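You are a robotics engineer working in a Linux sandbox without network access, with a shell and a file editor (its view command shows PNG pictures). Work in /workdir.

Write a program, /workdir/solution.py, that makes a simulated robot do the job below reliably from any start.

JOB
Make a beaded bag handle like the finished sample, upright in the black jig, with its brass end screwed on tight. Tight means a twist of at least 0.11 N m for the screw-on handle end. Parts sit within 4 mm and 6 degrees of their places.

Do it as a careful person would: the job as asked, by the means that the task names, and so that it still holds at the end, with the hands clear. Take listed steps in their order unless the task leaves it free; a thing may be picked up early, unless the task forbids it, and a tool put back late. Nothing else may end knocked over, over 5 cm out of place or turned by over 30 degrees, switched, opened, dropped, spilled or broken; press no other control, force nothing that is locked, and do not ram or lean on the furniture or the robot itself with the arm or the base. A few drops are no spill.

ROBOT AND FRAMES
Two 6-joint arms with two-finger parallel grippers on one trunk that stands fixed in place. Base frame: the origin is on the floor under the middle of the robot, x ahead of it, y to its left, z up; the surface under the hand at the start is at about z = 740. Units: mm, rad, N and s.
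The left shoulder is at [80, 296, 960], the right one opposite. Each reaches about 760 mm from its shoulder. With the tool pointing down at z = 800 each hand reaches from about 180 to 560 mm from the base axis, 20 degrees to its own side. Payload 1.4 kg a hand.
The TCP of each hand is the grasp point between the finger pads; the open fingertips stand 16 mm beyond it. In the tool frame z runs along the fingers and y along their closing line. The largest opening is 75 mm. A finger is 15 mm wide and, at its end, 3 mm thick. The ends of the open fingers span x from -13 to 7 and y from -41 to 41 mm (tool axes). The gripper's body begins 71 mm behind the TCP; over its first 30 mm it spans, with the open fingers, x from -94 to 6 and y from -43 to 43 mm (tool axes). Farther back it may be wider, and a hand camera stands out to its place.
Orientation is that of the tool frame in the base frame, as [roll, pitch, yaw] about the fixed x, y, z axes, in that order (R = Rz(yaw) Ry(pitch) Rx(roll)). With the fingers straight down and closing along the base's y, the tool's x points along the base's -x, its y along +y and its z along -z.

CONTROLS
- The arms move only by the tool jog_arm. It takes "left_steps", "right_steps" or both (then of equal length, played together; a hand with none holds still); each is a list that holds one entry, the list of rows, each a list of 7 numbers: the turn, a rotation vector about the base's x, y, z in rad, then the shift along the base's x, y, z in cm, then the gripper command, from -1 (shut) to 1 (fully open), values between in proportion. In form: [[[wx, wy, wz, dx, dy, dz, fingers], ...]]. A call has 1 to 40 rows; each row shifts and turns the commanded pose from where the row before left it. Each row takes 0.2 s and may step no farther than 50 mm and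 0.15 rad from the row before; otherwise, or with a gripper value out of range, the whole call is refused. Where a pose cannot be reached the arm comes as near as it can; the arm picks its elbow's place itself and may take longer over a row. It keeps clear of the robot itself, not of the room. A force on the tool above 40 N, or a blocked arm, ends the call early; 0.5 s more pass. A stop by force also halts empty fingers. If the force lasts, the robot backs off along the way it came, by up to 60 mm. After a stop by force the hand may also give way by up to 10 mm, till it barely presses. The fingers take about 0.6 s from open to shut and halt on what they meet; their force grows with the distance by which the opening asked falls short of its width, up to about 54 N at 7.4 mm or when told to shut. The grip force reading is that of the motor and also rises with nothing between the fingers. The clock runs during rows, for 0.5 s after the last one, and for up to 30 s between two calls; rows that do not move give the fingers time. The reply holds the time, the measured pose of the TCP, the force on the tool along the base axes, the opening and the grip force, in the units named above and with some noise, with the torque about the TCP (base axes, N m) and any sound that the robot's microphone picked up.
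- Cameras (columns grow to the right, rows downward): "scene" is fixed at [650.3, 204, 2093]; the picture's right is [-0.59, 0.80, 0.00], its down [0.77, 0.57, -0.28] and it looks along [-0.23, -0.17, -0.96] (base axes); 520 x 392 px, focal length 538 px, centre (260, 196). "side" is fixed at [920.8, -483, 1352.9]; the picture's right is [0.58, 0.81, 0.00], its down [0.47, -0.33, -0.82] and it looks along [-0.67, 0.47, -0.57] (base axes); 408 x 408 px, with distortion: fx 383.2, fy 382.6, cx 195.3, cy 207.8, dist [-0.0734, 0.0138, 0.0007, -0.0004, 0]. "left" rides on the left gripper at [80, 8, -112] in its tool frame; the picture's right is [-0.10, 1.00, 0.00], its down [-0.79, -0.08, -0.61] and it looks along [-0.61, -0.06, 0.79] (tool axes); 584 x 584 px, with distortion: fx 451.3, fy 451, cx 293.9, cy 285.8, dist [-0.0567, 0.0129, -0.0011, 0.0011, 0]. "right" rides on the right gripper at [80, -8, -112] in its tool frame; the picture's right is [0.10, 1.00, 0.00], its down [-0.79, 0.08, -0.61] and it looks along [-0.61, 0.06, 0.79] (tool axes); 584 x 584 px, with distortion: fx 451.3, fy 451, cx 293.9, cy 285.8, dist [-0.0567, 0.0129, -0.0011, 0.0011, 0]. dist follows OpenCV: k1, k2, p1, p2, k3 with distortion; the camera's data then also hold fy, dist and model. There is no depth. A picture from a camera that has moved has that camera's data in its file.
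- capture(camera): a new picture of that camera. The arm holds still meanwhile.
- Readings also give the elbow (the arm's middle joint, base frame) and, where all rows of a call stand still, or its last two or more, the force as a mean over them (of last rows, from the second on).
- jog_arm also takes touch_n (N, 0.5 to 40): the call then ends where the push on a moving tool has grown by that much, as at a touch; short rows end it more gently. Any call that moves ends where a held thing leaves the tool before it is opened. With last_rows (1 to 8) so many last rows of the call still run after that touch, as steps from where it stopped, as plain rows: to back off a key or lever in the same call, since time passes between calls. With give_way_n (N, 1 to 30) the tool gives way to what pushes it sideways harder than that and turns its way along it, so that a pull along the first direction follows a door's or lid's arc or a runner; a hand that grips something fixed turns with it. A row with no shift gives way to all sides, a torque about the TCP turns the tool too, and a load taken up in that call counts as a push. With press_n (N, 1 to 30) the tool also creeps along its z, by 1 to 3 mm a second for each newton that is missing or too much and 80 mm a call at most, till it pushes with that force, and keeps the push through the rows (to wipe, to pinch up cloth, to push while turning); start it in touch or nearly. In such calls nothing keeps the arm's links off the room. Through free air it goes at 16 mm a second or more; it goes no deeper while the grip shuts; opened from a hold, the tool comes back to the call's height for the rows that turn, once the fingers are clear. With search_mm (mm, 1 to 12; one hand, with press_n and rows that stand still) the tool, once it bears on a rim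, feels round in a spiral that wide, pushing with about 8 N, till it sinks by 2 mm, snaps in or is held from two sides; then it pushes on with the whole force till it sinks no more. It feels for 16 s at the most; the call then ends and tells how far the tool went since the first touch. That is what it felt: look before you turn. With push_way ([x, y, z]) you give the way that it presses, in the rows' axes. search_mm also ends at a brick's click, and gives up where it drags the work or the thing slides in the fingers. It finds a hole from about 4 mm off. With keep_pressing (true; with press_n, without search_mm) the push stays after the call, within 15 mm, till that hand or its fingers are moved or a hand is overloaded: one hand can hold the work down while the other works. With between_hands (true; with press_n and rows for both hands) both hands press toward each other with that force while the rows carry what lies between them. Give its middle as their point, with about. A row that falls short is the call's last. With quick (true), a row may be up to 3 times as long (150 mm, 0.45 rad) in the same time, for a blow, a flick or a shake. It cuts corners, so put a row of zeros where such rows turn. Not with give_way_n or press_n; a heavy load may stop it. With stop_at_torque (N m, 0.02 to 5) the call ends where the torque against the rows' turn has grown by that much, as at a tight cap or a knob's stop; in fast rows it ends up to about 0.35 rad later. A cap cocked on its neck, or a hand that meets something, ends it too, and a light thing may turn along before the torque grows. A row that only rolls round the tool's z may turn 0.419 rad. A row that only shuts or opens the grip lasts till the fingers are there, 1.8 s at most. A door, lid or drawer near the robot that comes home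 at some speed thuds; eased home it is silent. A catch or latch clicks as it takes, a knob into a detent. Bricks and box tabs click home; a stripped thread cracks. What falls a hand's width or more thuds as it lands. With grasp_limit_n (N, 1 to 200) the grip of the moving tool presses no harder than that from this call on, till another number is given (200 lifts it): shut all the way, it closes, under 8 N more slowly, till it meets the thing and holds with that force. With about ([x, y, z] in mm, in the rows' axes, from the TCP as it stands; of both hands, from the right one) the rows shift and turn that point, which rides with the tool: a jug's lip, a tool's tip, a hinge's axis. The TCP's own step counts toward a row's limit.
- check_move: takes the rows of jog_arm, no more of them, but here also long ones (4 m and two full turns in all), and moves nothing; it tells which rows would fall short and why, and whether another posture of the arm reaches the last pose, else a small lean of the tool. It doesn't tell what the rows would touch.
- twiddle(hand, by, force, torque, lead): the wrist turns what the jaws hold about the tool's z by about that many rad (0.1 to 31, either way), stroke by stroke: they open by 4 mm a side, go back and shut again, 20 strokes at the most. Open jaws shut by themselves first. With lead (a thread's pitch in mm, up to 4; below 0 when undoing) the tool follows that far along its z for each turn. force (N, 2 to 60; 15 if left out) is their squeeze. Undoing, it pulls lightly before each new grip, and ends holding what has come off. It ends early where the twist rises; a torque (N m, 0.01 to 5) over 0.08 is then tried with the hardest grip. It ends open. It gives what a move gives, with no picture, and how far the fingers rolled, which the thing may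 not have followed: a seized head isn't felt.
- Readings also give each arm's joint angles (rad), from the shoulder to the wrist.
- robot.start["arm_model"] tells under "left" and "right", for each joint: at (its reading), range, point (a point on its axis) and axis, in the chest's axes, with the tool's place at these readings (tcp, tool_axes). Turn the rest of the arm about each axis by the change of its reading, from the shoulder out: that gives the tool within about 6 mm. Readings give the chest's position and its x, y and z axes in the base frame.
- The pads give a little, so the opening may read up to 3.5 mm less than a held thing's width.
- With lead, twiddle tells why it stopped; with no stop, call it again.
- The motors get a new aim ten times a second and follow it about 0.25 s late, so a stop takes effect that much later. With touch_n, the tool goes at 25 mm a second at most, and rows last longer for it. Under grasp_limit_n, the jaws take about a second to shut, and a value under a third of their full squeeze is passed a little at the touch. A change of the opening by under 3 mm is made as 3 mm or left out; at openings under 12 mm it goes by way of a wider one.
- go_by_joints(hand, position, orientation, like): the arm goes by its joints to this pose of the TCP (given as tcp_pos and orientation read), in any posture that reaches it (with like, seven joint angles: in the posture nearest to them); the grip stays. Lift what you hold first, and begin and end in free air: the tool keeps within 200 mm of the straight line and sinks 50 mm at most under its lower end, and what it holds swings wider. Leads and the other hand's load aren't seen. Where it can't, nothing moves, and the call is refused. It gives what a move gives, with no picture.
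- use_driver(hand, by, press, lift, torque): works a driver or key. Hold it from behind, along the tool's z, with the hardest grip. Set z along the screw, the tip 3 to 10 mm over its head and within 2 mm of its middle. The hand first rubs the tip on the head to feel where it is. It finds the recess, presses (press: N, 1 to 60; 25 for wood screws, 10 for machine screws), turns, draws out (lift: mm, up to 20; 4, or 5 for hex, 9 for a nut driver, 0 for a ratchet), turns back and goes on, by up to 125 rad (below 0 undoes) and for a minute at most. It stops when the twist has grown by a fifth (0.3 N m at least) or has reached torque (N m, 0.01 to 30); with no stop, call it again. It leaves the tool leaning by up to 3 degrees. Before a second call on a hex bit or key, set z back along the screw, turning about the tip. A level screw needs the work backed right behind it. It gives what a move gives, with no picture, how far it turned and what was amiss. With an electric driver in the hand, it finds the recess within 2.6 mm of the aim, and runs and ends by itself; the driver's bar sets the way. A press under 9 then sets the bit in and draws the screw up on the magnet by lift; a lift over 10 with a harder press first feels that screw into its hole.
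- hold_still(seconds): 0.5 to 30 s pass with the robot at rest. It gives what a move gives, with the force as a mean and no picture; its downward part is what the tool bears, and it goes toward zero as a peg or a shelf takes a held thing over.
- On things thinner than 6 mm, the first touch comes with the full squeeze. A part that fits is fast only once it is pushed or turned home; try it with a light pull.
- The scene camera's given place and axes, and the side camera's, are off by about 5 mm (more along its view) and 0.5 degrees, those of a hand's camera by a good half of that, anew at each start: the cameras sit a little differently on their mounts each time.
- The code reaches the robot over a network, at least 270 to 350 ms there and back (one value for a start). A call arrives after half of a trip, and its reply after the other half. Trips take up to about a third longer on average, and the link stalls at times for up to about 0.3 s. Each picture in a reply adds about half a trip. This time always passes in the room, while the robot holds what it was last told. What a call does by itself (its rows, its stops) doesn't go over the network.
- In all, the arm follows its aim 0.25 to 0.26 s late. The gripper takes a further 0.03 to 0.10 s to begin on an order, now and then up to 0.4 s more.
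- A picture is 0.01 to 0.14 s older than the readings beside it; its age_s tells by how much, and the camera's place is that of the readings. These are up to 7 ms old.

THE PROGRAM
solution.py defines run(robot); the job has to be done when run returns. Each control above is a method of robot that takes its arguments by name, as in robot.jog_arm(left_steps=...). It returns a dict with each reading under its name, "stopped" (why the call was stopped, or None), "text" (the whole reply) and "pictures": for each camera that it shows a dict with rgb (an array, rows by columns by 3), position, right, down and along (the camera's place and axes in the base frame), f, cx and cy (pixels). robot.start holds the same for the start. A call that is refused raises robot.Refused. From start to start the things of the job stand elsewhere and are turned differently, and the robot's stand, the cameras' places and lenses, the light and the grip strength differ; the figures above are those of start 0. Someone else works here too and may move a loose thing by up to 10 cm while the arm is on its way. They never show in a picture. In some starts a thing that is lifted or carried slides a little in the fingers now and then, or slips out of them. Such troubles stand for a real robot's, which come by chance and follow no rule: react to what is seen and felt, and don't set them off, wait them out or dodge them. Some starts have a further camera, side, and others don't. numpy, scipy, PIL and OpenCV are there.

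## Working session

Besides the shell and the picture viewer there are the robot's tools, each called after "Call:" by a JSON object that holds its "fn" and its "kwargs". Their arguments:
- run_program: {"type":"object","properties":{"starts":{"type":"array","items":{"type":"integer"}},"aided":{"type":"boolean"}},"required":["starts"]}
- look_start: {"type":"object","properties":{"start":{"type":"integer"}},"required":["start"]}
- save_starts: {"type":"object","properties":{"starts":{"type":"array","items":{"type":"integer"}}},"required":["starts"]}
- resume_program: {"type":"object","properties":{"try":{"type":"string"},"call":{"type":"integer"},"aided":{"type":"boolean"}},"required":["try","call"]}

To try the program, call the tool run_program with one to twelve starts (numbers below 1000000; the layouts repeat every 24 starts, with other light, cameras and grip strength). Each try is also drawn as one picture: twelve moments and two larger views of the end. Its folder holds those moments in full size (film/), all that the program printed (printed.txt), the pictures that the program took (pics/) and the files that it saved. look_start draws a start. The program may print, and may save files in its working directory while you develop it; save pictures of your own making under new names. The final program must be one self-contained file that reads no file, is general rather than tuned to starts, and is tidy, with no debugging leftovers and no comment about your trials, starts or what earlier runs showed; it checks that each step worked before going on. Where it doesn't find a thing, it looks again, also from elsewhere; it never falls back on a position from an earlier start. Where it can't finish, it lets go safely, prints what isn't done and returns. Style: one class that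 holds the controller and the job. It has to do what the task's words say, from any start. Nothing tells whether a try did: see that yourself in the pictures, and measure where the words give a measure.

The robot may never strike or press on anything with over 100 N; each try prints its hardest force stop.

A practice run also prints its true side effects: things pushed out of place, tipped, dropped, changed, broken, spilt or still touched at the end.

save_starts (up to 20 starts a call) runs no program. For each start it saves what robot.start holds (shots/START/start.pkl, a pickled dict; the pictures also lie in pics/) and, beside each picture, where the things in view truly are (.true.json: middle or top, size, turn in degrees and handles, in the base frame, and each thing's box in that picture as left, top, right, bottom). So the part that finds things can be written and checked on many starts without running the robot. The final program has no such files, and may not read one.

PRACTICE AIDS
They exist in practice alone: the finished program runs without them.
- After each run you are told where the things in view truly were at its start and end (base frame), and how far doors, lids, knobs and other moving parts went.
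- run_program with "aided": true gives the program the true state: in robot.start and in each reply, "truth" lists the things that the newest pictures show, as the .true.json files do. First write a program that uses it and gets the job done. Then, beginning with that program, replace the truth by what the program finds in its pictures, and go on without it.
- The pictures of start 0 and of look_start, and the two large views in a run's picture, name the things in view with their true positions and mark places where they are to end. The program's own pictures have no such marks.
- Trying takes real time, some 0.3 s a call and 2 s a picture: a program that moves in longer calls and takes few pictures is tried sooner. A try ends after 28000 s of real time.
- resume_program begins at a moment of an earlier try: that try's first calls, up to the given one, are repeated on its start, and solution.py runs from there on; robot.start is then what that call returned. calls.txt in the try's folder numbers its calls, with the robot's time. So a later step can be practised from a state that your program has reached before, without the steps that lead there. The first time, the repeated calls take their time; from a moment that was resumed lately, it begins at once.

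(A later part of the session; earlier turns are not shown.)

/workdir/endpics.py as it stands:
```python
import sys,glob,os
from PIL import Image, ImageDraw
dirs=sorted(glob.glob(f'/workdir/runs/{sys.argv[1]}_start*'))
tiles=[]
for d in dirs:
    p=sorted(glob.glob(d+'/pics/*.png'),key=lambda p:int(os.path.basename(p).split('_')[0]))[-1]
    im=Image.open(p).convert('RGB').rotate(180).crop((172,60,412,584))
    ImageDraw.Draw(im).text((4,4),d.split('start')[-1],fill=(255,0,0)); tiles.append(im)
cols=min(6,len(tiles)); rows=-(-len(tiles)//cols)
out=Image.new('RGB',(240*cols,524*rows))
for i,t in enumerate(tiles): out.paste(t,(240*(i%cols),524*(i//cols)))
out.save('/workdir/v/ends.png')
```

Call:
{"fn": "run_program", "kwargs": {"starts": [1038,1039,1040,1041,1042,1043,1044,1045,1046,1047,1048,1049]}}

```text
start 1038: the program ran to its end; ended at 1230 s after 626 calls; force stops 0; side effects: none; picture: runs/048_start1038/film.png
truly, at the start (base frame, mm): handle rod middle [436.0, -269.0, 766.0], turned 170.0 degrees; small round bead middle [429.0, 140.0, 759.0], turned -55.0 degrees; drum bead middle [317.0, 195.0, 757.0], turned -55.0 degrees; round bead middle [510.0, 130.0, 760.0], turned -55.0 degrees; barrel bead middle [412.0, 61.0, 760.0], turned -55.0 degrees; large round bead middle [446.0, 220.0, 763.0], turned -55.0 degrees; barrel bead middle [365.0, 230.0, 760.0], turned -55.0 degrees; round bead middle [348.0, 150.0, 760.0], turned -55.0 degrees; drum bead middle [461.0, 95.0, 757.0], turned -55.0 degrees; small round bead middle [414.0, 265.0, 759.0], turned -55.0 degrees; screw-on handle end middle [544.0, -252.0, 759.0], turned -102.0 degrees; bicone bead middle [397.0, 185.0, 760.0], turned -55.0 degrees; disc bead middle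 [380.0, 105.0, 755.0], turned -55.0 degrees; rod rest middle [437.0, -262.0, 755.0], turned -100.0 degrees; bead board middle [413.0, 163.0, 748.0], turned -55.0 degrees
truly, at the end (base frame, mm): handle rod middle [550.0, 0.0, 859.0], turned 88.0 degrees; small round bead middle [550.0, 0.0, 793.0], turned -42.0 degrees; drum bead middle [550.0, -1.0, 809.0], turned -54.0 degrees; round bead middle [550.0, 0.0, 912.0], turned -69.0 degrees; barrel bead middle [550.0, 0.0, 847.0], turned -57.0 degrees; large round bead middle [550.0, 0.0, 870.0], turned -80.0 degrees; barrel bead middle [550.0, 0.0, 892.0], turned -78.0 degrees; round bead middle [550.0, 0.0, 827.0], turned -3.0 degrees; drum bead middle [550.0, 0.0, 930.0], turned -58.0 degrees; small round bead middle [550.0, 0.0, 946.0], turned -81.0 degrees; screw-on handle end middle [550.0, 0.0, 975.0], turned -112.0 degrees; bicone bead middle [397.0, 185.0, 760.0], turned -55.0 degrees; rod rest middle [437.0, -262.0, 755.0], turned -100.0 degrees; bead board middle [413.0, 163.0, 748.0], turned -55.0 degrees; disc bead middle [380.0, 105.0, 755.0], turned -55.0 degrees
Done: brown, teal, white, pink, orange, pink, white, teal, brown, and the brass end tight with 0.26 N m.

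start 1039: the program ran to its end; ended at 1296 s after 680 calls; force stops 0; side effects: none; picture: runs/048_start1039/film.png
truly, at the start (base frame, mm): handle rod middle [519.0, -248.0, 766.0], turned 168.0 degrees; small round bead middle [434.0, 189.0, 759.0], turned -87.0 degrees; drum bead middle [368.0, 296.0, 757.0], turned -87.0 degrees; round bead middle [496.0, 137.0, 760.0], turned -87.0 degrees; barrel bead middle [377.0, 131.0, 760.0], turned -87.0 degrees; large round bead middle [491.0, 247.0, 763.0], turned -87.0 degrees; barrel bead middle [428.0, 299.0, 760.0], turned -87.0 degrees; round bead middle [371.0, 241.0, 760.0], turned -87.0 degrees; drum bead middle [436.0, 134.0, 757.0], turned -87.0 degrees; small round bead middle [488.0, 302.0, 759.0], turned -87.0 degrees; screw-on handle end middle [685.0, -175.0, 759.0], turned -77.0 degrees; rod rest middle [521.0, -241.0, 755.0], turned -102.0 degrees; bicone bead middle [431.0, 244.0, 760.0], turned -87.0 degrees; disc bead middle [374.0, 186.0, 755.0], turned -87.0 degrees; bead board middle [432.0, 217.0, 748.0], turned -87.0 degrees
truly, at the end (base frame, mm): handle rod middle [550.0, -1.0, 859.0], turned 88.0 degrees; small round bead middle [550.0, 0.0, 793.0], turned -98.0 degrees; drum bead middle [549.0, -1.0, 930.0], turned -127.0 degrees; round bead middle [549.0, -1.0, 912.0], turned -103.0 degrees; barrel bead middle [549.0, 0.0, 847.0], turned -107.0 degrees; large round bead middle [549.0, -1.0, 870.0], turned -102.0 degrees; barrel bead middle [550.0, -1.0, 892.0], turned -123.0 degrees; round bead middle [550.0, -1.0, 827.0], turned -106.0 degrees; drum bead middle [550.0, -1.0, 809.0], turned -106.0 degrees; small round bead middle [549.0, -1.0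, 946.0], turned -130.0 degrees; screw-on handle end middle [550.0, -1.0, 975.0], turned -148.0 degrees; bicone bead middle [431.0, 244.0, 760.0], turned -87.0 degrees; disc bead middle [373.0, 186.0, 755.0], turned -87.0 degrees; bead board middle [432.0, 217.0, 748.0], turned -87.0 degrees; rod rest middle [520.0, -241.0, 755.0], turned -102.0 degrees
Setback: the teal bead 1 went past its place.
Done: brown, teal, white, pink, orange, pink, white, teal, brown, and the brass end tight with 0.29 N m.

start 1040: the program ran to its end; ended at 1295 s after 673 calls; force stops 0; side effects: none; picture: runs/048_start1040/film.png
truly, at the start (base frame, mm): handle rod middle [430.0, -295.0, 766.0], turned -164.0 degrees; small round bead middle [535.0, 198.0, 759.0], turned -90.0 degrees; drum bead middle [475.0, 307.0, 757.0], turned -90.0 degrees; round bead middle [596.0, 143.0, 760.0], turned -90.0 degrees; barrel bead middle [476.0, 142.0, 760.0], turned -90.0 degrees; large round bead middle [595.0, 253.0, 763.0], turned -90.0 degrees; barrel bead middle [535.0, 308.0, 760.0], turned -90.0 degrees; round bead middle [475.0, 252.0, 760.0], turned -90.0 degrees; drum bead middle [536.0, 143.0, 757.0], turned -90.0 degrees; small round bead middle [595.0, 308.0, 759.0], turned -90.0 degrees; screw-on handle end middle [695.0, -169.0, 759.0], turned -113.0 degrees; rod rest middle [427.0, -289.0, 755.0], turned -74.0 degrees; disc bead middle [475.0, 197.0, 755.0], turned -90.0 degrees; bicone bead middle [535.0, 253.0, 760.0], turned -90.0 degrees
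truly, at the end (base frame, mm): handle rod middle [550.0, -1.0, 859.0], turned 88.0 degrees; small round bead middle [550.0, -1.0, 793.0], turned -97.0 degrees; drum bead middle [550.0, -1.0, 930.0], turned -126.0 degrees; round bead middle [550.0, -1.0, 912.0], turned -104.0 degrees; barrel bead middle [549.0, -1.0, 847.0], turned -109.0 degrees; large round bead middle [550.0, -1.0, 870.0], turned -115.0 degrees; barrel bead middle [550.0, 0.0, 892.0], turned -126.0 degrees; round bead middle [549.0, -1.0, 827.0], turned -112.0 degrees; drum bead middle [550.0, -1.0, 809.0], turned -104.0 degrees; small round bead middle [550.0, -1.0, 946.0], turned -128.0 degrees; screw-on handle end middle [550.0, -1.0, 975.0], turned -144.0 degrees; rod rest middle [427.0, -289.0, 755.0], turned -74.0 degrees; disc bead middle [475.0, 197.0, 755.0], turned -90.0 degrees; bicone bead middle [535.0, 253.0, 760.0], turned -90.0 degrees; bead board middle [535.0, 225.0, 748.0], turned -90.0 degrees
Setback: the white bead 1 went past its place.
Setback: the orange bead 1 went past its place.
Done: brown, teal, white, pink, orange, pink, white, teal, brown, and the brass end tight with 0.22 N m.

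start 1041: the program ran to its end; ended at 1293 s after 634 calls; force stops 0; side effects: none; picture: runs/048_start1041/film.png
truly, at the start (base frame, mm): handle rod middle [380.0, -251.0, 766.0], turned -159.0 degrees; small round bead middle [515.0, 281.0, 759.0], turned -59.0 degrees; drum bead middle [407.0, 344.0, 757.0], turned -59.0 degrees; round bead middle [595.0, 264.0, 760.0], turned -59.0 degrees; barrel bead middle [492.0, 203.0, 760.0], turned -59.0 degrees; large round bead middle [538.0, 359.0, 763.0], turned -59.0 degrees; barrel bead middle [459.0, 375.0, 760.0], turned -59.0 degrees; round bead middle [436.0, 297.0, 760.0], turned -59.0 degrees; drum bead middle [543.0, 234.0, 757.0], turned -59.0 degrees; small round bead middle [510.0, 406.0, 759.0], turned -59.0 degrees; screw-on handle end middle [509.0, -168.0, 759.0], turned -82.0 degrees; rod rest middle [377.0, -244.0, 755.0], turned -69.0 degrees; bicone bead middle [487.0, 328.0, 760.0], turned -59.0 degrees; disc bead middle [464.0, 250.0, 755.0], turned -59.0 degrees; bead board middle [501.0, 304.0, 748.0], turned -59.0 degrees
truly, at the end (base frame, mm): handle rod middle [550.0, -1.0, 859.0], turned 88.0 degrees; small round bead middle [549.0, -1.0, 946.0], turned -96.0 degrees; drum bead middle [549.0, -1.0, 930.0], turned -105.0 degrees; round bead middle [549.0, -1.0, 912.0], turned -97.0 degrees; barrel bead middle [549.0, -1.0, 847.0], turned -82.0 degrees; large round bead middle [549.0, -1.0, 870.0], turned -103.0 degrees; barrel bead middle [549.0, 0.0, 892.0], turned -102.0 degrees; round bead middle [550.0, 0.0, 827.0], turned -97.0 degrees; drum bead middle [550.0, 0.0, 809.0], turned -84.0 degrees; small round bead middle [549.0, 0.0, 793.0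], turned -101.0 degrees; screw-on handle end middle [550.0, -1.0, 975.0], turned -143.0 degrees; rod rest middle [377.0, -244.0, 755.0], turned -69.0 degrees; disc bead middle [463.0, 250.0, 755.0], turned -59.0 degrees; bicone bead middle [487.0, 328.0, 760.0], turned -59.0 degrees; bead board middle [501.0, 304.0, 748.0], turned -59.0 degrees
Done: brown, teal, white, pink, orange, pink, white, teal, brown, and the brass end tight with 0.23 N m.

start 1042: the program ran to its end; ended at 1380 s after 657 calls; force stops 0; side effects: none; picture: runs/048_start1042/film.png
truly, at the start (base frame, mm): handle rod middle [424.0, -207.0, 766.0], turned -158.0 degrees; small round bead middle [411.0, 115.0, 759.0], turned -107.0 degrees; drum bead middle [386.0, 238.0, 757.0], turned -107.0 degrees; round bead middle [452.0, 45.0, 760.0], turned -107.0 degrees; barrel bead middle [338.0, 80.0, 760.0], turned -107.0 degrees; large round bead middle [485.0, 150.0, 763.0], turned -107.0 degrees; barrel bead middle [444.0, 220.0, 760.0], turned -107.0 degrees; round bead middle [370.0, 185.0, 760.0], turned -107.0 degrees; drum bead middle [395.0, 62.0, 757.0], turned -107.0 degrees; small round bead middle [501.0, 202.0, 759.0], turned -107.0 degrees; screw-on handle end middle [592.0, -193.0, 759.0], turned -94.0 degrees; disc bead middle [354.0, 133.0, 755.0], turned -107.0 degrees; bicone bead middle [428.0, 167.0, 760.0], turned -107.0 degrees; bead board middle [419.0, 141.0, 748.0], turned -107.0 degrees; rod rest middle [421.0, -200.0, 755.0], turned -68.0 degrees
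truly, at the end (base frame, mm): handle rod middle [550.0, 0.0, 859.0], turned 88.0 degrees; small round bead middle [550.0, -1.0, 946.0], turned -126.0 degrees; drum bead middle [550.0, -1.0, 930.0], turned -135.0 degrees; round bead middle [550.0, -1.0, 827.0], turned -107.0 degrees; barrel bead middle [550.0, 0.0, 847.0], turned -106.0 degrees; large round bead middle [550.0, -1.0, 870.0], turned -124.0 degrees; barrel bead middle [550.0, -1.0, 892.0], turned -136.0 degrees; round bead middle [550.0, -1.0, 912.0], turned -125.0 degrees; drum bead middle [550.0, -1.0, 809.0], turned -107.0 degrees; small round bead middle [550.0, 0.0, 793.0], turned -121.0 degrees; screw-on handle end middle [550.0, 0.0, 975.0], turned -149.0 degrees; rod rest middle [421.0, -200.0, 755.0], turned -68.0 degrees; bicone bead middle [428.0, 167.0, 760.0], turned -107.0 degrees; disc bead middle [355.0, 132.0, 755.0], turned -108.0 degrees; bead board middle [420.0, 141.0, 748.0], turned -107.0 degrees
Setback: the fingers did not get hold of the white bead 1.
Done: brown, teal, white, pink, orange, pink, white, teal, brown, and the brass end tight with 0.27 N m.

start 1043: the program ran to its end; ended at 1265 s after 611 calls; force stops 0; side effects: none; picture: runs/048_start1043/film.png
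truly, at the start (base frame, mm): handle rod middle [427.0, -277.0, 766.0], turned 149.0 degrees; small round bead middle [517.0, 255.0, 759.0], turned -112.0 degrees; drum bead middle [503.0, 380.0, 757.0], turned -112.0 degrees; round bead middle [553.0, 182.0, 760.0], turned -112.0 degrees; barrel bead middle [441.0, 227.0, 760.0], turned -112.0 degrees; large round bead middle [594.0, 284.0, 763.0], turned -112.0 degrees; barrel bead middle [558.0, 357.0, 760.0], turned -112.0 degrees; round bead middle [482.0, 329.0, 760.0], turned -112.0 degrees; drum bead middle [497.0, 204.0, 757.0], turned -112.0 degrees; small round bead middle [614.0, 335.0, 759.0], turned -112.0 degrees; screw-on handle end middle [654.0, -228.0, 759.0], turned -125.0 degrees; rod rest middle [430.0, -271.0, 755.0], turned -121.0 degrees; disc bead middle [462.0, 278.0, 755.0], turned -112.0 degrees; bicone bead middle [538.0, 306.0, 760.0], turned -112.0 degrees; bead board middle [528.0, 281.0, 748.0], turned -112.0 degrees
truly, at the end (base frame, mm): handle rod middle [550.0, -1.0, 859.0], turned 88.0 degrees; small round bead middle [551.0, 0.0, 793.0], turned -149.0 degrees; drum bead middle [551.0, 0.0, 809.0], turned 166.0 degrees; round bead middle [551.0, -1.0, 912.0], turned -141.0 degrees; barrel bead middle [550.0, -1.0, 892.0], turned -135.0 degrees; large round bead middle [550.0, 0.0, 870.0], turned -145.0 degrees; barrel bead middle [550.0, 0.0, 847.0], turned -148.0 degrees; round bead middle [551.0, -1.0, 827.0], turned -140.0 degrees; drum bead middle [551.0, -1.0, 930.0], turned -135.0 degrees; small round bead middle [551.0, -1.0, 946.0], turned -147.0 degrees; screw-on handle end middle [550.0, -1.0, 975.0], turned -115.0 degrees; rod rest middle [428.0, -270.0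, 755.0], turned -120.0 degrees; disc bead middle [462.0, 278.0, 755.0], turned -112.0 degrees; bicone bead middle [538.0, 306.0, 760.0], turned -112.0 degrees; bead board middle [528.0, 281.0, 748.0], turned -112.0 degrees
Done: brown, teal, white, pink, orange, pink, white, teal, brown, and the brass end tight with 0.21 N m.

start 1044: the program ran to its end; ended at 1216 s after 626 calls; force stops 0; side effects: none; picture: runs/048_start1044/film.png
truly, at the start (base frame, mm): handle rod middle [408.0, -266.0, 766.0], turned 167.0 degrees; small round bead middle [558.0, 281.0, 759.0], turned -91.0 degrees; drum bead middle [501.0, 392.0, 757.0], turned -91.0 degrees; round bead middle [617.0, 225.0, 760.0], turned -91.0 degrees; barrel bead middle [497.0, 227.0, 760.0], turned -91.0 degrees; large round bead middle [619.0, 335.0, 763.0], turned -91.0 degrees; barrel bead middle [561.0, 391.0, 760.0], turned -91.0 degrees; round bead middle [499.0, 337.0, 760.0], turned -91.0 degrees; drum bead middle [557.0, 226.0, 757.0], turned -91.0 degrees; small round bead middle [621.0, 390.0, 759.0], turned -91.0 degrees; screw-on handle end middle [513.0, -121.0, 759.0], turned -65.0 degrees; rod rest middle [409.0, -258.0, 755.0], turned -103.0 degrees; disc bead middle [498.0, 282.0, 755.0], turned -91.0 degrees; bicone bead middle [559.0, 336.0, 760.0], turned -91.0 degrees; bead board middle [559.0, 308.0, 748.0], turned -91.0 degrees
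truly, at the end (base frame, mm): handle rod middle [550.0, 0.0, 859.0], turned 88.0 degrees; small round bead middle [550.0, 0.0, 793.0], turned -123.0 degrees; drum bead middle [551.0, 0.0, 930.0], turned -139.0 degrees; round bead middle [551.0, 0.0, 912.0], turned -116.0 degrees; barrel bead middle [551.0, 0.0, 892.0], turned -118.0 degrees; large round bead middle [550.0, 0.0, 870.0], turned -124.0 degrees; barrel bead middle [551.0, 0.0, 847.0], turned -137.0 degrees; round bead middle [550.0, -1.0, 827.0], turned -127.0 degrees; drum bead middle [550.0, 0.0, 809.0], turned -107.0 degrees; small round bead middle [551.0, 0.0, 946.0], turned -135.0 degrees; screw-on handle end middle [550.0, 0.0, 975.0], turned -146.0 degrees; rod rest middle [409.0, -258.0, 755.0], turned -103.0 degrees; disc bead middle [498.0, 282.0, 755.0], turned -91.0 degrees; bicone bead middle [559.0, 336.0, 760.0], turned -91.0 degrees; bead board middle [559.0, 308.0, 748.0], turned -91.0 degrees
Setback: the teal bead 1 went past its place.
Done: brown, teal, white, pink, orange, pink, white, teal, brown, and the brass end tight with 0.21 N m.

start 1045: the program ran to its end; ended at 1256 s after 622 calls; force stops 0; side effects: none; picture: runs/048_start1045/film.png
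truly, at the start (base frame, mm): handle rod middle [479.0, -195.0, 766.0], turned -163.0 degrees; small round bead middle [484.0, 220.0, 759.0], turned -81.0 degrees; drum bead middle [407.0, 319.0, 757.0], turned -81.0 degrees; round bead middle [552.0, 176.0, 760.0], turned -81.0 degrees; barrel bead middle [434.0, 156.0, 760.0], turned -81.0 degrees; large round bead middle [534.0, 284.0, 763.0], turned -81.0 degrees; barrel bead middle [466.0, 328.0, 760.0], turned -81.0 degrees; round bead middle [416.0, 264.0, 760.0], turned -81.0 degrees; drum bead middle [493.0, 166.0, 757.0], turned -81.0 degrees; small round bead middle [525.0, 338.0, 759.0], turned -81.0 degrees; screw-on handle end middle [647.0, -94.0, 759.0], turned -65.0 degrees; rod rest middle [476.0, -188.0, 755.0], turned -73.0 degrees; disc bead middle [425.0, 210.0, 755.0], turned -81.0 degrees; bicone bead middle [475.0, 274.0, 760.0], turned -81.0 degrees; bead board middle [480.0, 247.0, 748.0], turned -81.0 degrees
truly, at the end (base frame, mm): handle rod middle [550.0, 0.0, 859.0], turned 88.0 degrees; small round bead middle [550.0, 0.0, 793.0], turned -101.0 degrees; drum bead middle [551.0, -1.0, 930.0], turned -116.0 degrees; round bead middle [550.0, -1.0, 912.0], turned -101.0 degrees; barrel bead middle [550.0, -1.0, 892.0], turned -97.0 degrees; large round bead middle [551.0, 0.0, 870.0], turned -115.0 degrees; barrel bead middle [550.0, -1.0, 847.0], turned -115.0 degrees; round bead middle [550.0, 0.0, 827.0], turned -104.0 degrees; drum bead middle [550.0, -1.0, 809.0], turned -96.0 degrees; small round bead middle [550.0, -1.0, 946.0], turned -128.0 degrees; screw-on handle end middle [550.0, 0.0, 975.0], turned -139.0 degrees; disc bead middle [425.0, 210.0, 755.0], turned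 -81.0 degrees; bicone bead middle [475.0, 274.0, 760.0], turned -81.0 degrees; bead board middle [479.0, 247.0, 748.0], turned -81.0 degrees; rod rest middle [475.0, -188.0, 755.0], turned -73.0 degrees
Done: brown, teal, white, pink, orange, pink, white, teal, brown, and the brass end tight with 0.21 N m.

start 1046: the program ran to its end; ended at 1261 s after 659 calls; force stops 0; side effects: none; picture: runs/048_start1046/film.png
truly, at the start (base frame, mm): handle rod middle [369.0, -194.0, 766.0], turned -153.0 degrees; small round bead middle [541.0, 210.0, 759.0], turned -81.0 degrees; drum bead middle [464.0, 309.0, 757.0], turned -81.0 degrees; round bead middle [609.0, 165.0, 760.0], turned -81.0 degrees; barrel bead middle [490.0, 146.0, 760.0], turned -81.0 degrees; large round bead middle [591.0, 274.0, 763.0], turned -81.0 degrees; barrel bead middle [523.0, 318.0, 760.0], turned -81.0 degrees; round bead middle [473.0, 254.0, 760.0], turned -81.0 degrees; drum bead middle [549.0, 155.0, 757.0], turned -81.0 degrees; small round bead middle [582.0, 328.0, 759.0], turned -81.0 degrees; screw-on handle end middle [553.0, -167.0, 759.0], turned -75.0 degrees; rod rest middle [365.0, -188.0, 755.0], turned -63.0 degrees; disc bead middle [481.0, 200.0, 755.0], turned -81.0 degrees
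truly, at the end (base frame, mm): handle rod middle [550.0, 0.0, 859.0], turned 88.0 degrees; small round bead middle [550.0, 0.0, 793.0], turned -102.0 degrees; drum bead middle [551.0, 0.0, 930.0], turned -112.0 degrees; round bead middle [551.0, 0.0, 912.0], turned -103.0 degrees; barrel bead middle [551.0, 0.0, 847.0], turned -113.0 degrees; large round bead middle [551.0, 0.0, 870.0], turned -113.0 degrees; barrel bead middle [551.0, 0.0, 892.0], turned -114.0 degrees; round bead middle [550.0, -1.0, 827.0], turned -104.0 degrees; drum bead middle [551.0, 0.0, 809.0], turned -72.0 degrees; small round bead middle [551.0, 0.0, 946.0], turned -116.0 degrees; screw-on handle end middle [550.0, 0.0, 975.0], turned -155.0 degrees; rod rest middle [366.0, -188.0, 755.0], turned -63.0 degrees; disc bead middle [481.0, 200.0, 755.0], turned -81.0 degrees; bicone bead middle [532.0, 264.0, 760.0], turned -81.0 degrees; bead board middle [536.0, 237.0, 748.0], turned -81.0 degrees
Setback: the white bead 2 went past its place.
Done: brown, teal, white, pink, orange, pink, white, teal, brown, and the brass end tight with 0.24 N m.

start 1047: the program ran to its end; ended at 1267 s after 623 calls; force stops 0; side effects: none; picture: runs/048_start1047/film.png
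truly, at the start (base frame, mm): handle rod middle [467.0, -249.0, 766.0], turned 160.0 degrees; small round bead middle [442.0, 208.0, 759.0], turned -112.0 degrees; drum bead middle [427.0, 332.0, 757.0], turned -112.0 degrees; round bead middle [478.0, 134.0, 760.0], turned -112.0 degrees; barrel bead middle [366.0, 179.0, 760.0], turned -112.0 degrees; large round bead middle [518.0, 237.0, 763.0], turned -112.0 degrees; barrel bead middle [483.0, 310.0, 760.0], turned -112.0 degrees; round bead middle [407.0, 281.0, 760.0], turned -112.0 degrees; drum bead middle [422.0, 157.0, 757.0], turned -112.0 degrees; small round bead middle [538.0, 288.0, 759.0], turned -112.0 degrees; screw-on handle end middle [660.0, -171.0, 759.0], turned -80.0 degrees; rod rest middle [469.0, -242.0, 755.0], turned -110.0 degrees; disc bead middle [386.0, 230.0, 755.0], turned -112.0 degrees; bead board middle [452.0, 233.0, 748.0], turned -112.0 degrees; bicone bead middle [462.0, 259.0, 760.0], turned -112.0 degrees
truly, at the end (base frame, mm): handle rod middle [550.0, 0.0, 859.0], turned 88.0 degrees; small round bead middle [550.0, -1.0, 793.0], turned -146.0 degrees; drum bead middle [550.0, 0.0, 930.0], turned -151.0 degrees; round bead middle [550.0, 0.0, 912.0], turned -129.0 degrees; barrel bead middle [550.0, 0.0, 892.0], turned -127.0 degrees; large round bead middle [550.0, 0.0, 870.0], turned -132.0 degrees; barrel bead middle [550.0, 0.0, 847.0], turned -130.0 degrees; round bead middle [550.0, 0.0, 827.0], turned -147.0 degrees; drum bead middle [550.0, 0.0, 809.0], turned -126.0 degrees; small round bead middle [550.0, 0.0, 946.0], turned -151.0 degrees; screw-on handle end middle [550.0, 0.0, 975.0], turned -158.0 degrees; disc bead middle [386.0, 230.0, 755.0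], turned -112.0 degrees; bicone bead middle [462.0, 259.0, 760.0], turned -112.0 degrees; bead board middle [452.0, 233.0, 748.0], turned -112.0 degrees; rod rest middle [469.0, -242.0, 755.0], turned -110.0 degrees
Done: brown, teal, white, pink, orange, pink, white, teal, brown, and the brass end tight with 0.22 N m.

start 1048: the program ran to its end; ended at 1260 s after 625 calls; force stops 0; side effects: none; picture: runs/048_start1048/film.png
truly, at the start (base frame, mm): handle rod middle [515.0, -236.0, 766.0], turned 176.0 degrees; small round bead middle [478.0, 172.0, 759.0], turned -76.0 degrees; drum bead middle [393.0, 265.0, 757.0], turned -76.0 degrees; round bead middle [550.0, 134.0, 760.0], turned -76.0 degrees; barrel bead middle [433.0, 105.0, 760.0], turned -76.0 degrees; large round bead middle [523.0, 240.0, 763.0], turned -76.0 degrees; barrel bead middle [452.0, 279.0, 760.0], turned -76.0 degrees; round bead middle [407.0, 211.0, 760.0], turned -76.0 degrees; drum bead middle [491.0, 119.0, 757.0], turned -76.0 degrees; small round bead middle [510.0, 294.0, 759.0], turned -76.0 degrees; screw-on handle end middle [684.0, -210.0, 759.0], turned -125.0 degrees; rod rest middle [515.0, -229.0, 755.0], turned -94.0 degrees; disc bead middle [420.0, 158.0, 755.0], turned -76.0 degrees; bicone bead middle [465.0, 226.0, 760.0], turned -76.0 degrees; bead board middle [471.0, 199.0, 748.0], turned -76.0 degrees
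truly, at the end (base frame, mm): handle rod middle [550.0, 0.0, 859.0], turned 88.0 degrees; small round bead middle [550.0, 0.0, 793.0], turned -88.0 degrees; drum bead middle [550.0, 0.0, 930.0], turned -103.0 degrees; round bead middle [550.0, 0.0, 912.0], turned -94.0 degrees; barrel bead middle [550.0, -1.0, 847.0], turned -81.0 degrees; large round bead middle [550.0, 0.0, 869.0], turned -103.0 degrees; barrel bead middle [550.0, 0.0, 892.0], turned -110.0 degrees; round bead middle [550.0, -1.0, 827.0], turned -105.0 degrees; drum bead middle [550.0, -1.0, 809.0], turned -90.0 degrees; small round bead middle [550.0, 0.0, 946.0], turned -105.0 degrees; screw-on handle end middle [550.0, 0.0, 975.0], turned 180.0 degrees; bicone bead middle [464.0, 226.0, 760.0], turned -76.0 degrees; disc bead middle [419.0, 158.0, 755.0], turned -76.0 degrees; bead board middle [471.0, 199.0, 748.0], turned -76.0 degrees; rod rest middle [517.0, -229.0, 755.0], turned -94.0 degrees
Done: brown, teal, white, pink, orange, pink, white, teal, brown, and the brass end tight with 0.51 N m.

start 1049: the program ran to its end; ended at 1223 s after 612 calls; force stops 0; side effects: none; picture: runs/048_start1049/film.png
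truly, at the start (base frame, mm): handle rod middle [370.0, -181.0, 766.0], turned -167.0 degrees; small round bead middle [493.0, 221.0, 759.0], turned -111.0 degrees; drum bead middle [476.0, 345.0, 757.0], turned -111.0 degrees; round bead middle [530.0, 148.0, 760.0], turned -111.0 degrees; barrel bead middle [418.0, 191.0, 760.0], turned -111.0 degrees; large round bead middle [569.0, 251.0, 763.0], turned -111.0 degrees; barrel bead middle [532.0, 324.0, 760.0], turned -111.0 degrees; round bead middle [457.0, 293.0, 760.0], turned -111.0 degrees; drum bead middle [474.0, 169.0, 757.0], turned -111.0 degrees; small round bead middle [588.0, 302.0, 759.0], turned -111.0 degrees; screw-on handle end middle [660.0, -161.0, 759.0], turned -108.0 degrees; rod rest middle [368.0, -174.0, 755.0], turned -77.0 degrees; disc bead middle [437.0, 242.0, 755.0], turned -111.0 degrees; bicone bead middle [513.0, 272.0, 760.0], turned -111.0 degrees; bead board middle [503.0, 246.0, 748.0], turned -111.0 degrees
truly, at the end (base frame, mm): handle rod middle [550.0, -1.0, 859.0], turned 88.0 degrees; small round bead middle [550.0, 0.0, 793.0], turned -136.0 degrees; drum bead middle [550.0, -1.0, 930.0], turned -152.0 degrees; round bead middle [550.0, -1.0, 912.0], turned -127.0 degrees; barrel bead middle [549.0, -1.0, 847.0], turned -128.0 degrees; large round bead middle [550.0, 0.0, 870.0], turned -138.0 degrees; barrel bead middle [550.0, -1.0, 892.0], turned -147.0 degrees; round bead middle [550.0, -1.0, 827.0], turned -139.0 degrees; drum bead middle [550.0, -1.0, 809.0], turned -125.0 degrees; small round bead middle [550.0, -1.0, 946.0], turned -151.0 degrees; screw-on handle end middle [550.0, -1.0, 975.0], turned -150.0 degrees; disc bead middle [436.0,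 242.0, 755.0], turned -111.0 degrees; rod rest middle [367.0, -174.0, 755.0], turned -76.0 degrees; bicone bead middle [512.0, 272.0, 760.0], turned -111.0 degrees; bead board middle [502.0, 246.0, 748.0], turned -111.0 degrees
Done: brown, teal, white, pink, orange, pink, white, teal, brown, and the brass end tight with 0.21 N m.
```

```bash
cd /workdir; python3 endpics.py 048; cmp solution.py release_ctx9a.py && echo same; grep -c Setback runs/048_start*/printed.txt | tr '\n' ' '; grep -ilE "crack|thud|left the tool" runs/048_start*/calls.txt runs/048_start*/printed.txt
```

```text
same
runs/048_start1038/printed.txt:0 runs/048_start1039/printed.txt:1 runs/048_start1040/printed.txt:2 runs/048_start1041/printed.txt:0 runs/048_start1042/printed.txt:1 runs/048_start1043/printed.txt:0 runs/048_start1044/printed.txt:1 runs/048_start1045/printed.txt:0 runs/048_start1046/printed.txt:1 runs/048_start1047/printed.txt:0 runs/048_start1048/printed.txt:0 runs/048_start1049/printed.txt:0 
```

View /workdir/runs/048_start1048/film.png

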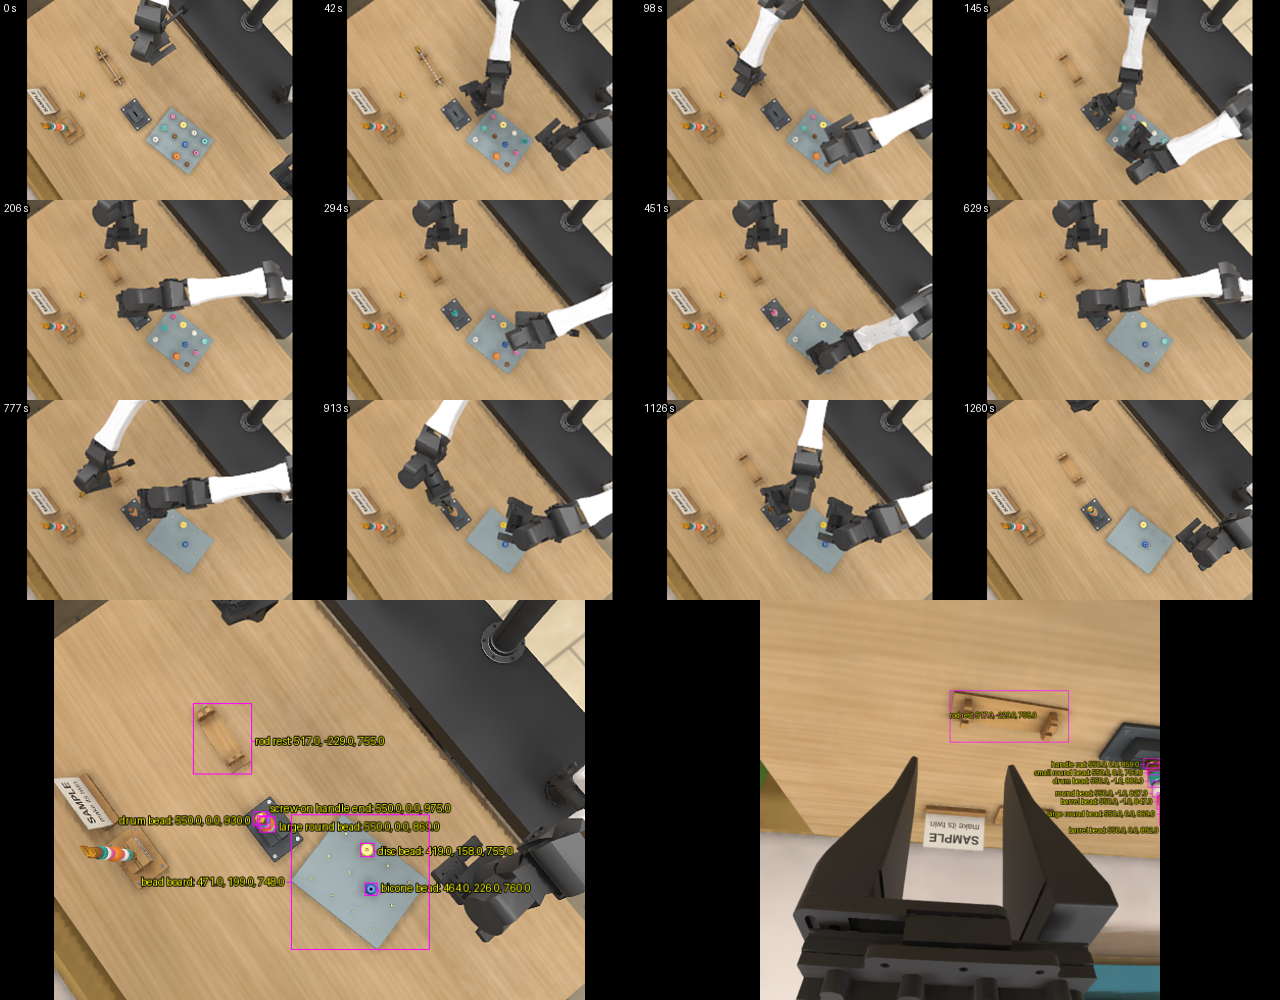

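View /workdir/v/ends.png

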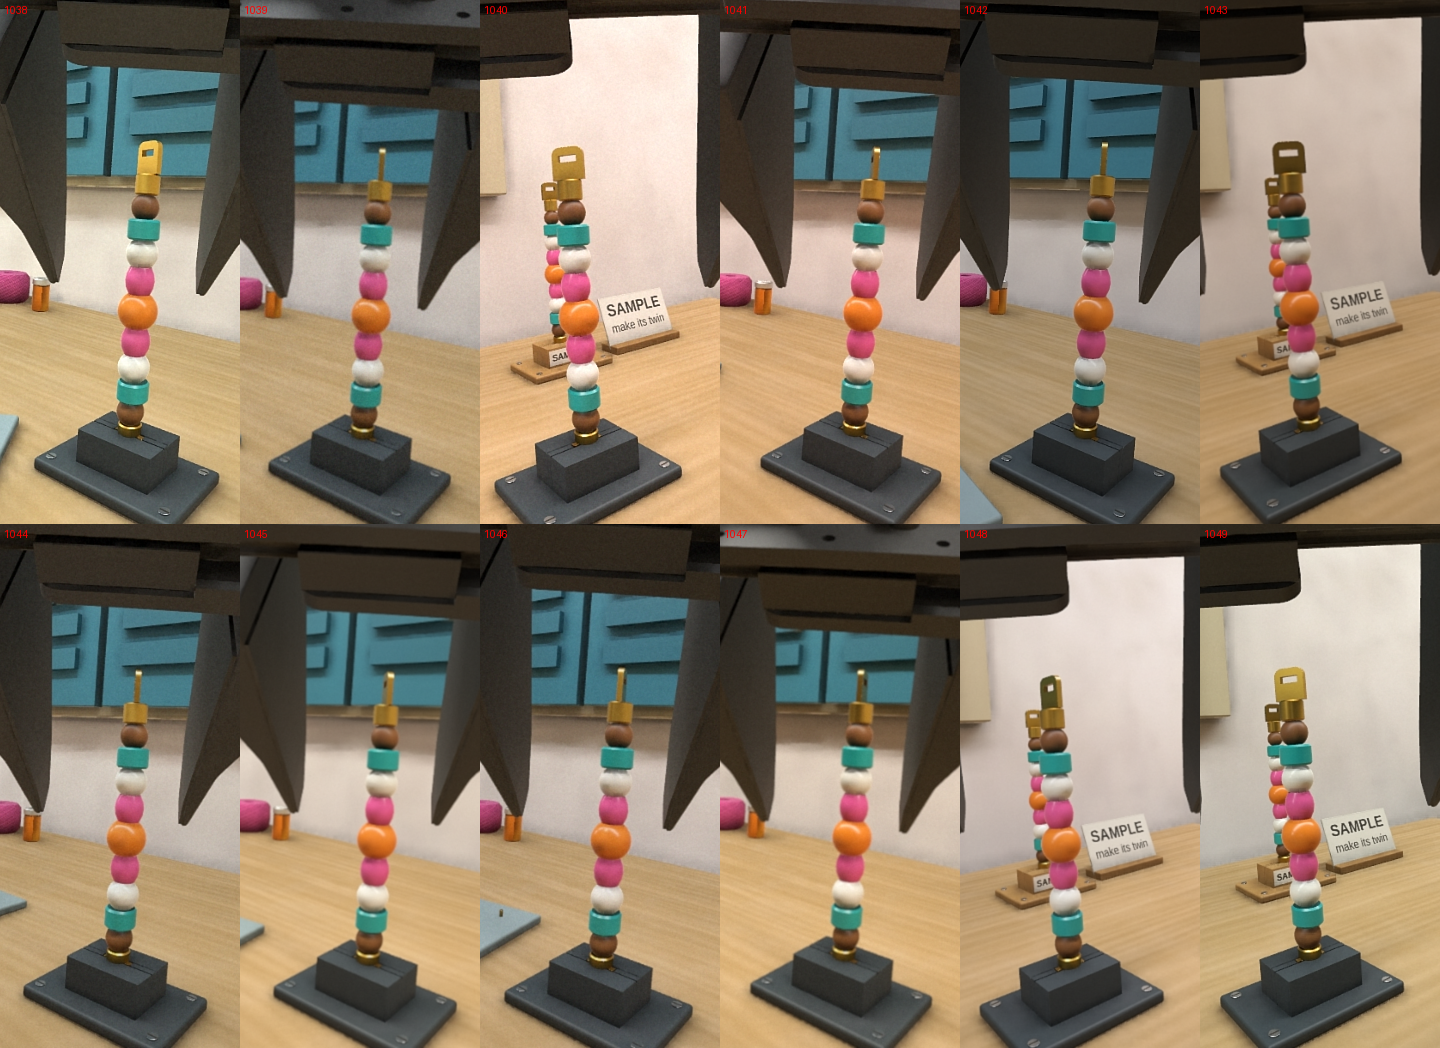

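```bash
cd /workdir; cmp solution.py release_ctx9a.py && echo "solution.py is the tested release"; grep -h "Done\|Not done" runs/048_start*/printed.txt | grep -o "with .*\|Not done.*" | tr '\n' ' '; echo; grep -n "^class \|^def run" solution.py; grep -n "#" solution.py | grep -v -- "-----" | cut -c1-140
```

```text
solution.py is the tested release
with 0.26 N m. with 0.29 N m. with 0.22 N m. with 0.23 N m. with 0.27 N m. with 0.21 N m. with 0.21 N m. with 0.21 N m. with 0.24 N m. with 0.22 N m. with 0.51 N m. with 0.21 N m. 
583:class Setback(Exception):
609:class HandleMaker:
1679:def run(robot):
205:# Corners of one finger in the tool frame, with y counted outward from its pad.
213:# The robot's own stand and shoulders, in the base frame.
378:# Red, green and blue as the cameras show them, relative to the table top.
384:# How far along its own z each thing has the middle of its patch of colour.
531:# How an arm differs from its readings: the usual value of each error, and its spread.
539:# By how much friction keeps each joint behind its command; at the shoulder it grows with the load.
542:# The height that a travelling hand stays above, and by how much its fingers open beyond a part's width.
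545:# The twist (N m), beyond that of free turning, at which the brass end is tight with a good margin.
548:# The least strength of an edge, by how many pixels blur may swell an outline, and the fewest points that it needs.
552:# The share of its outline that has to lie on edges for a thing to count as still there, as found where it
553:# belongs, and as found in any pose.
558:# How to hold each part: its point `hold` comes to the point `pad` of the tool, whose axes in the part's frame
559:# are tool_axes(pitch, lean). `twins` are the turns that leave the part as it is.
570:# How far a grip keeps from the joints' limits (rad) and from other things, from ample to the least.
572:# With these pitches, against the part or else in the room, one that lies awkwardly can at least be laid down anew.
575:# The patches of the table that the cameras search in turn.
577:# The places that they turn to in search of the sample.
579:# The spots on the table where a part may be laid down, or else their mirror images.
```

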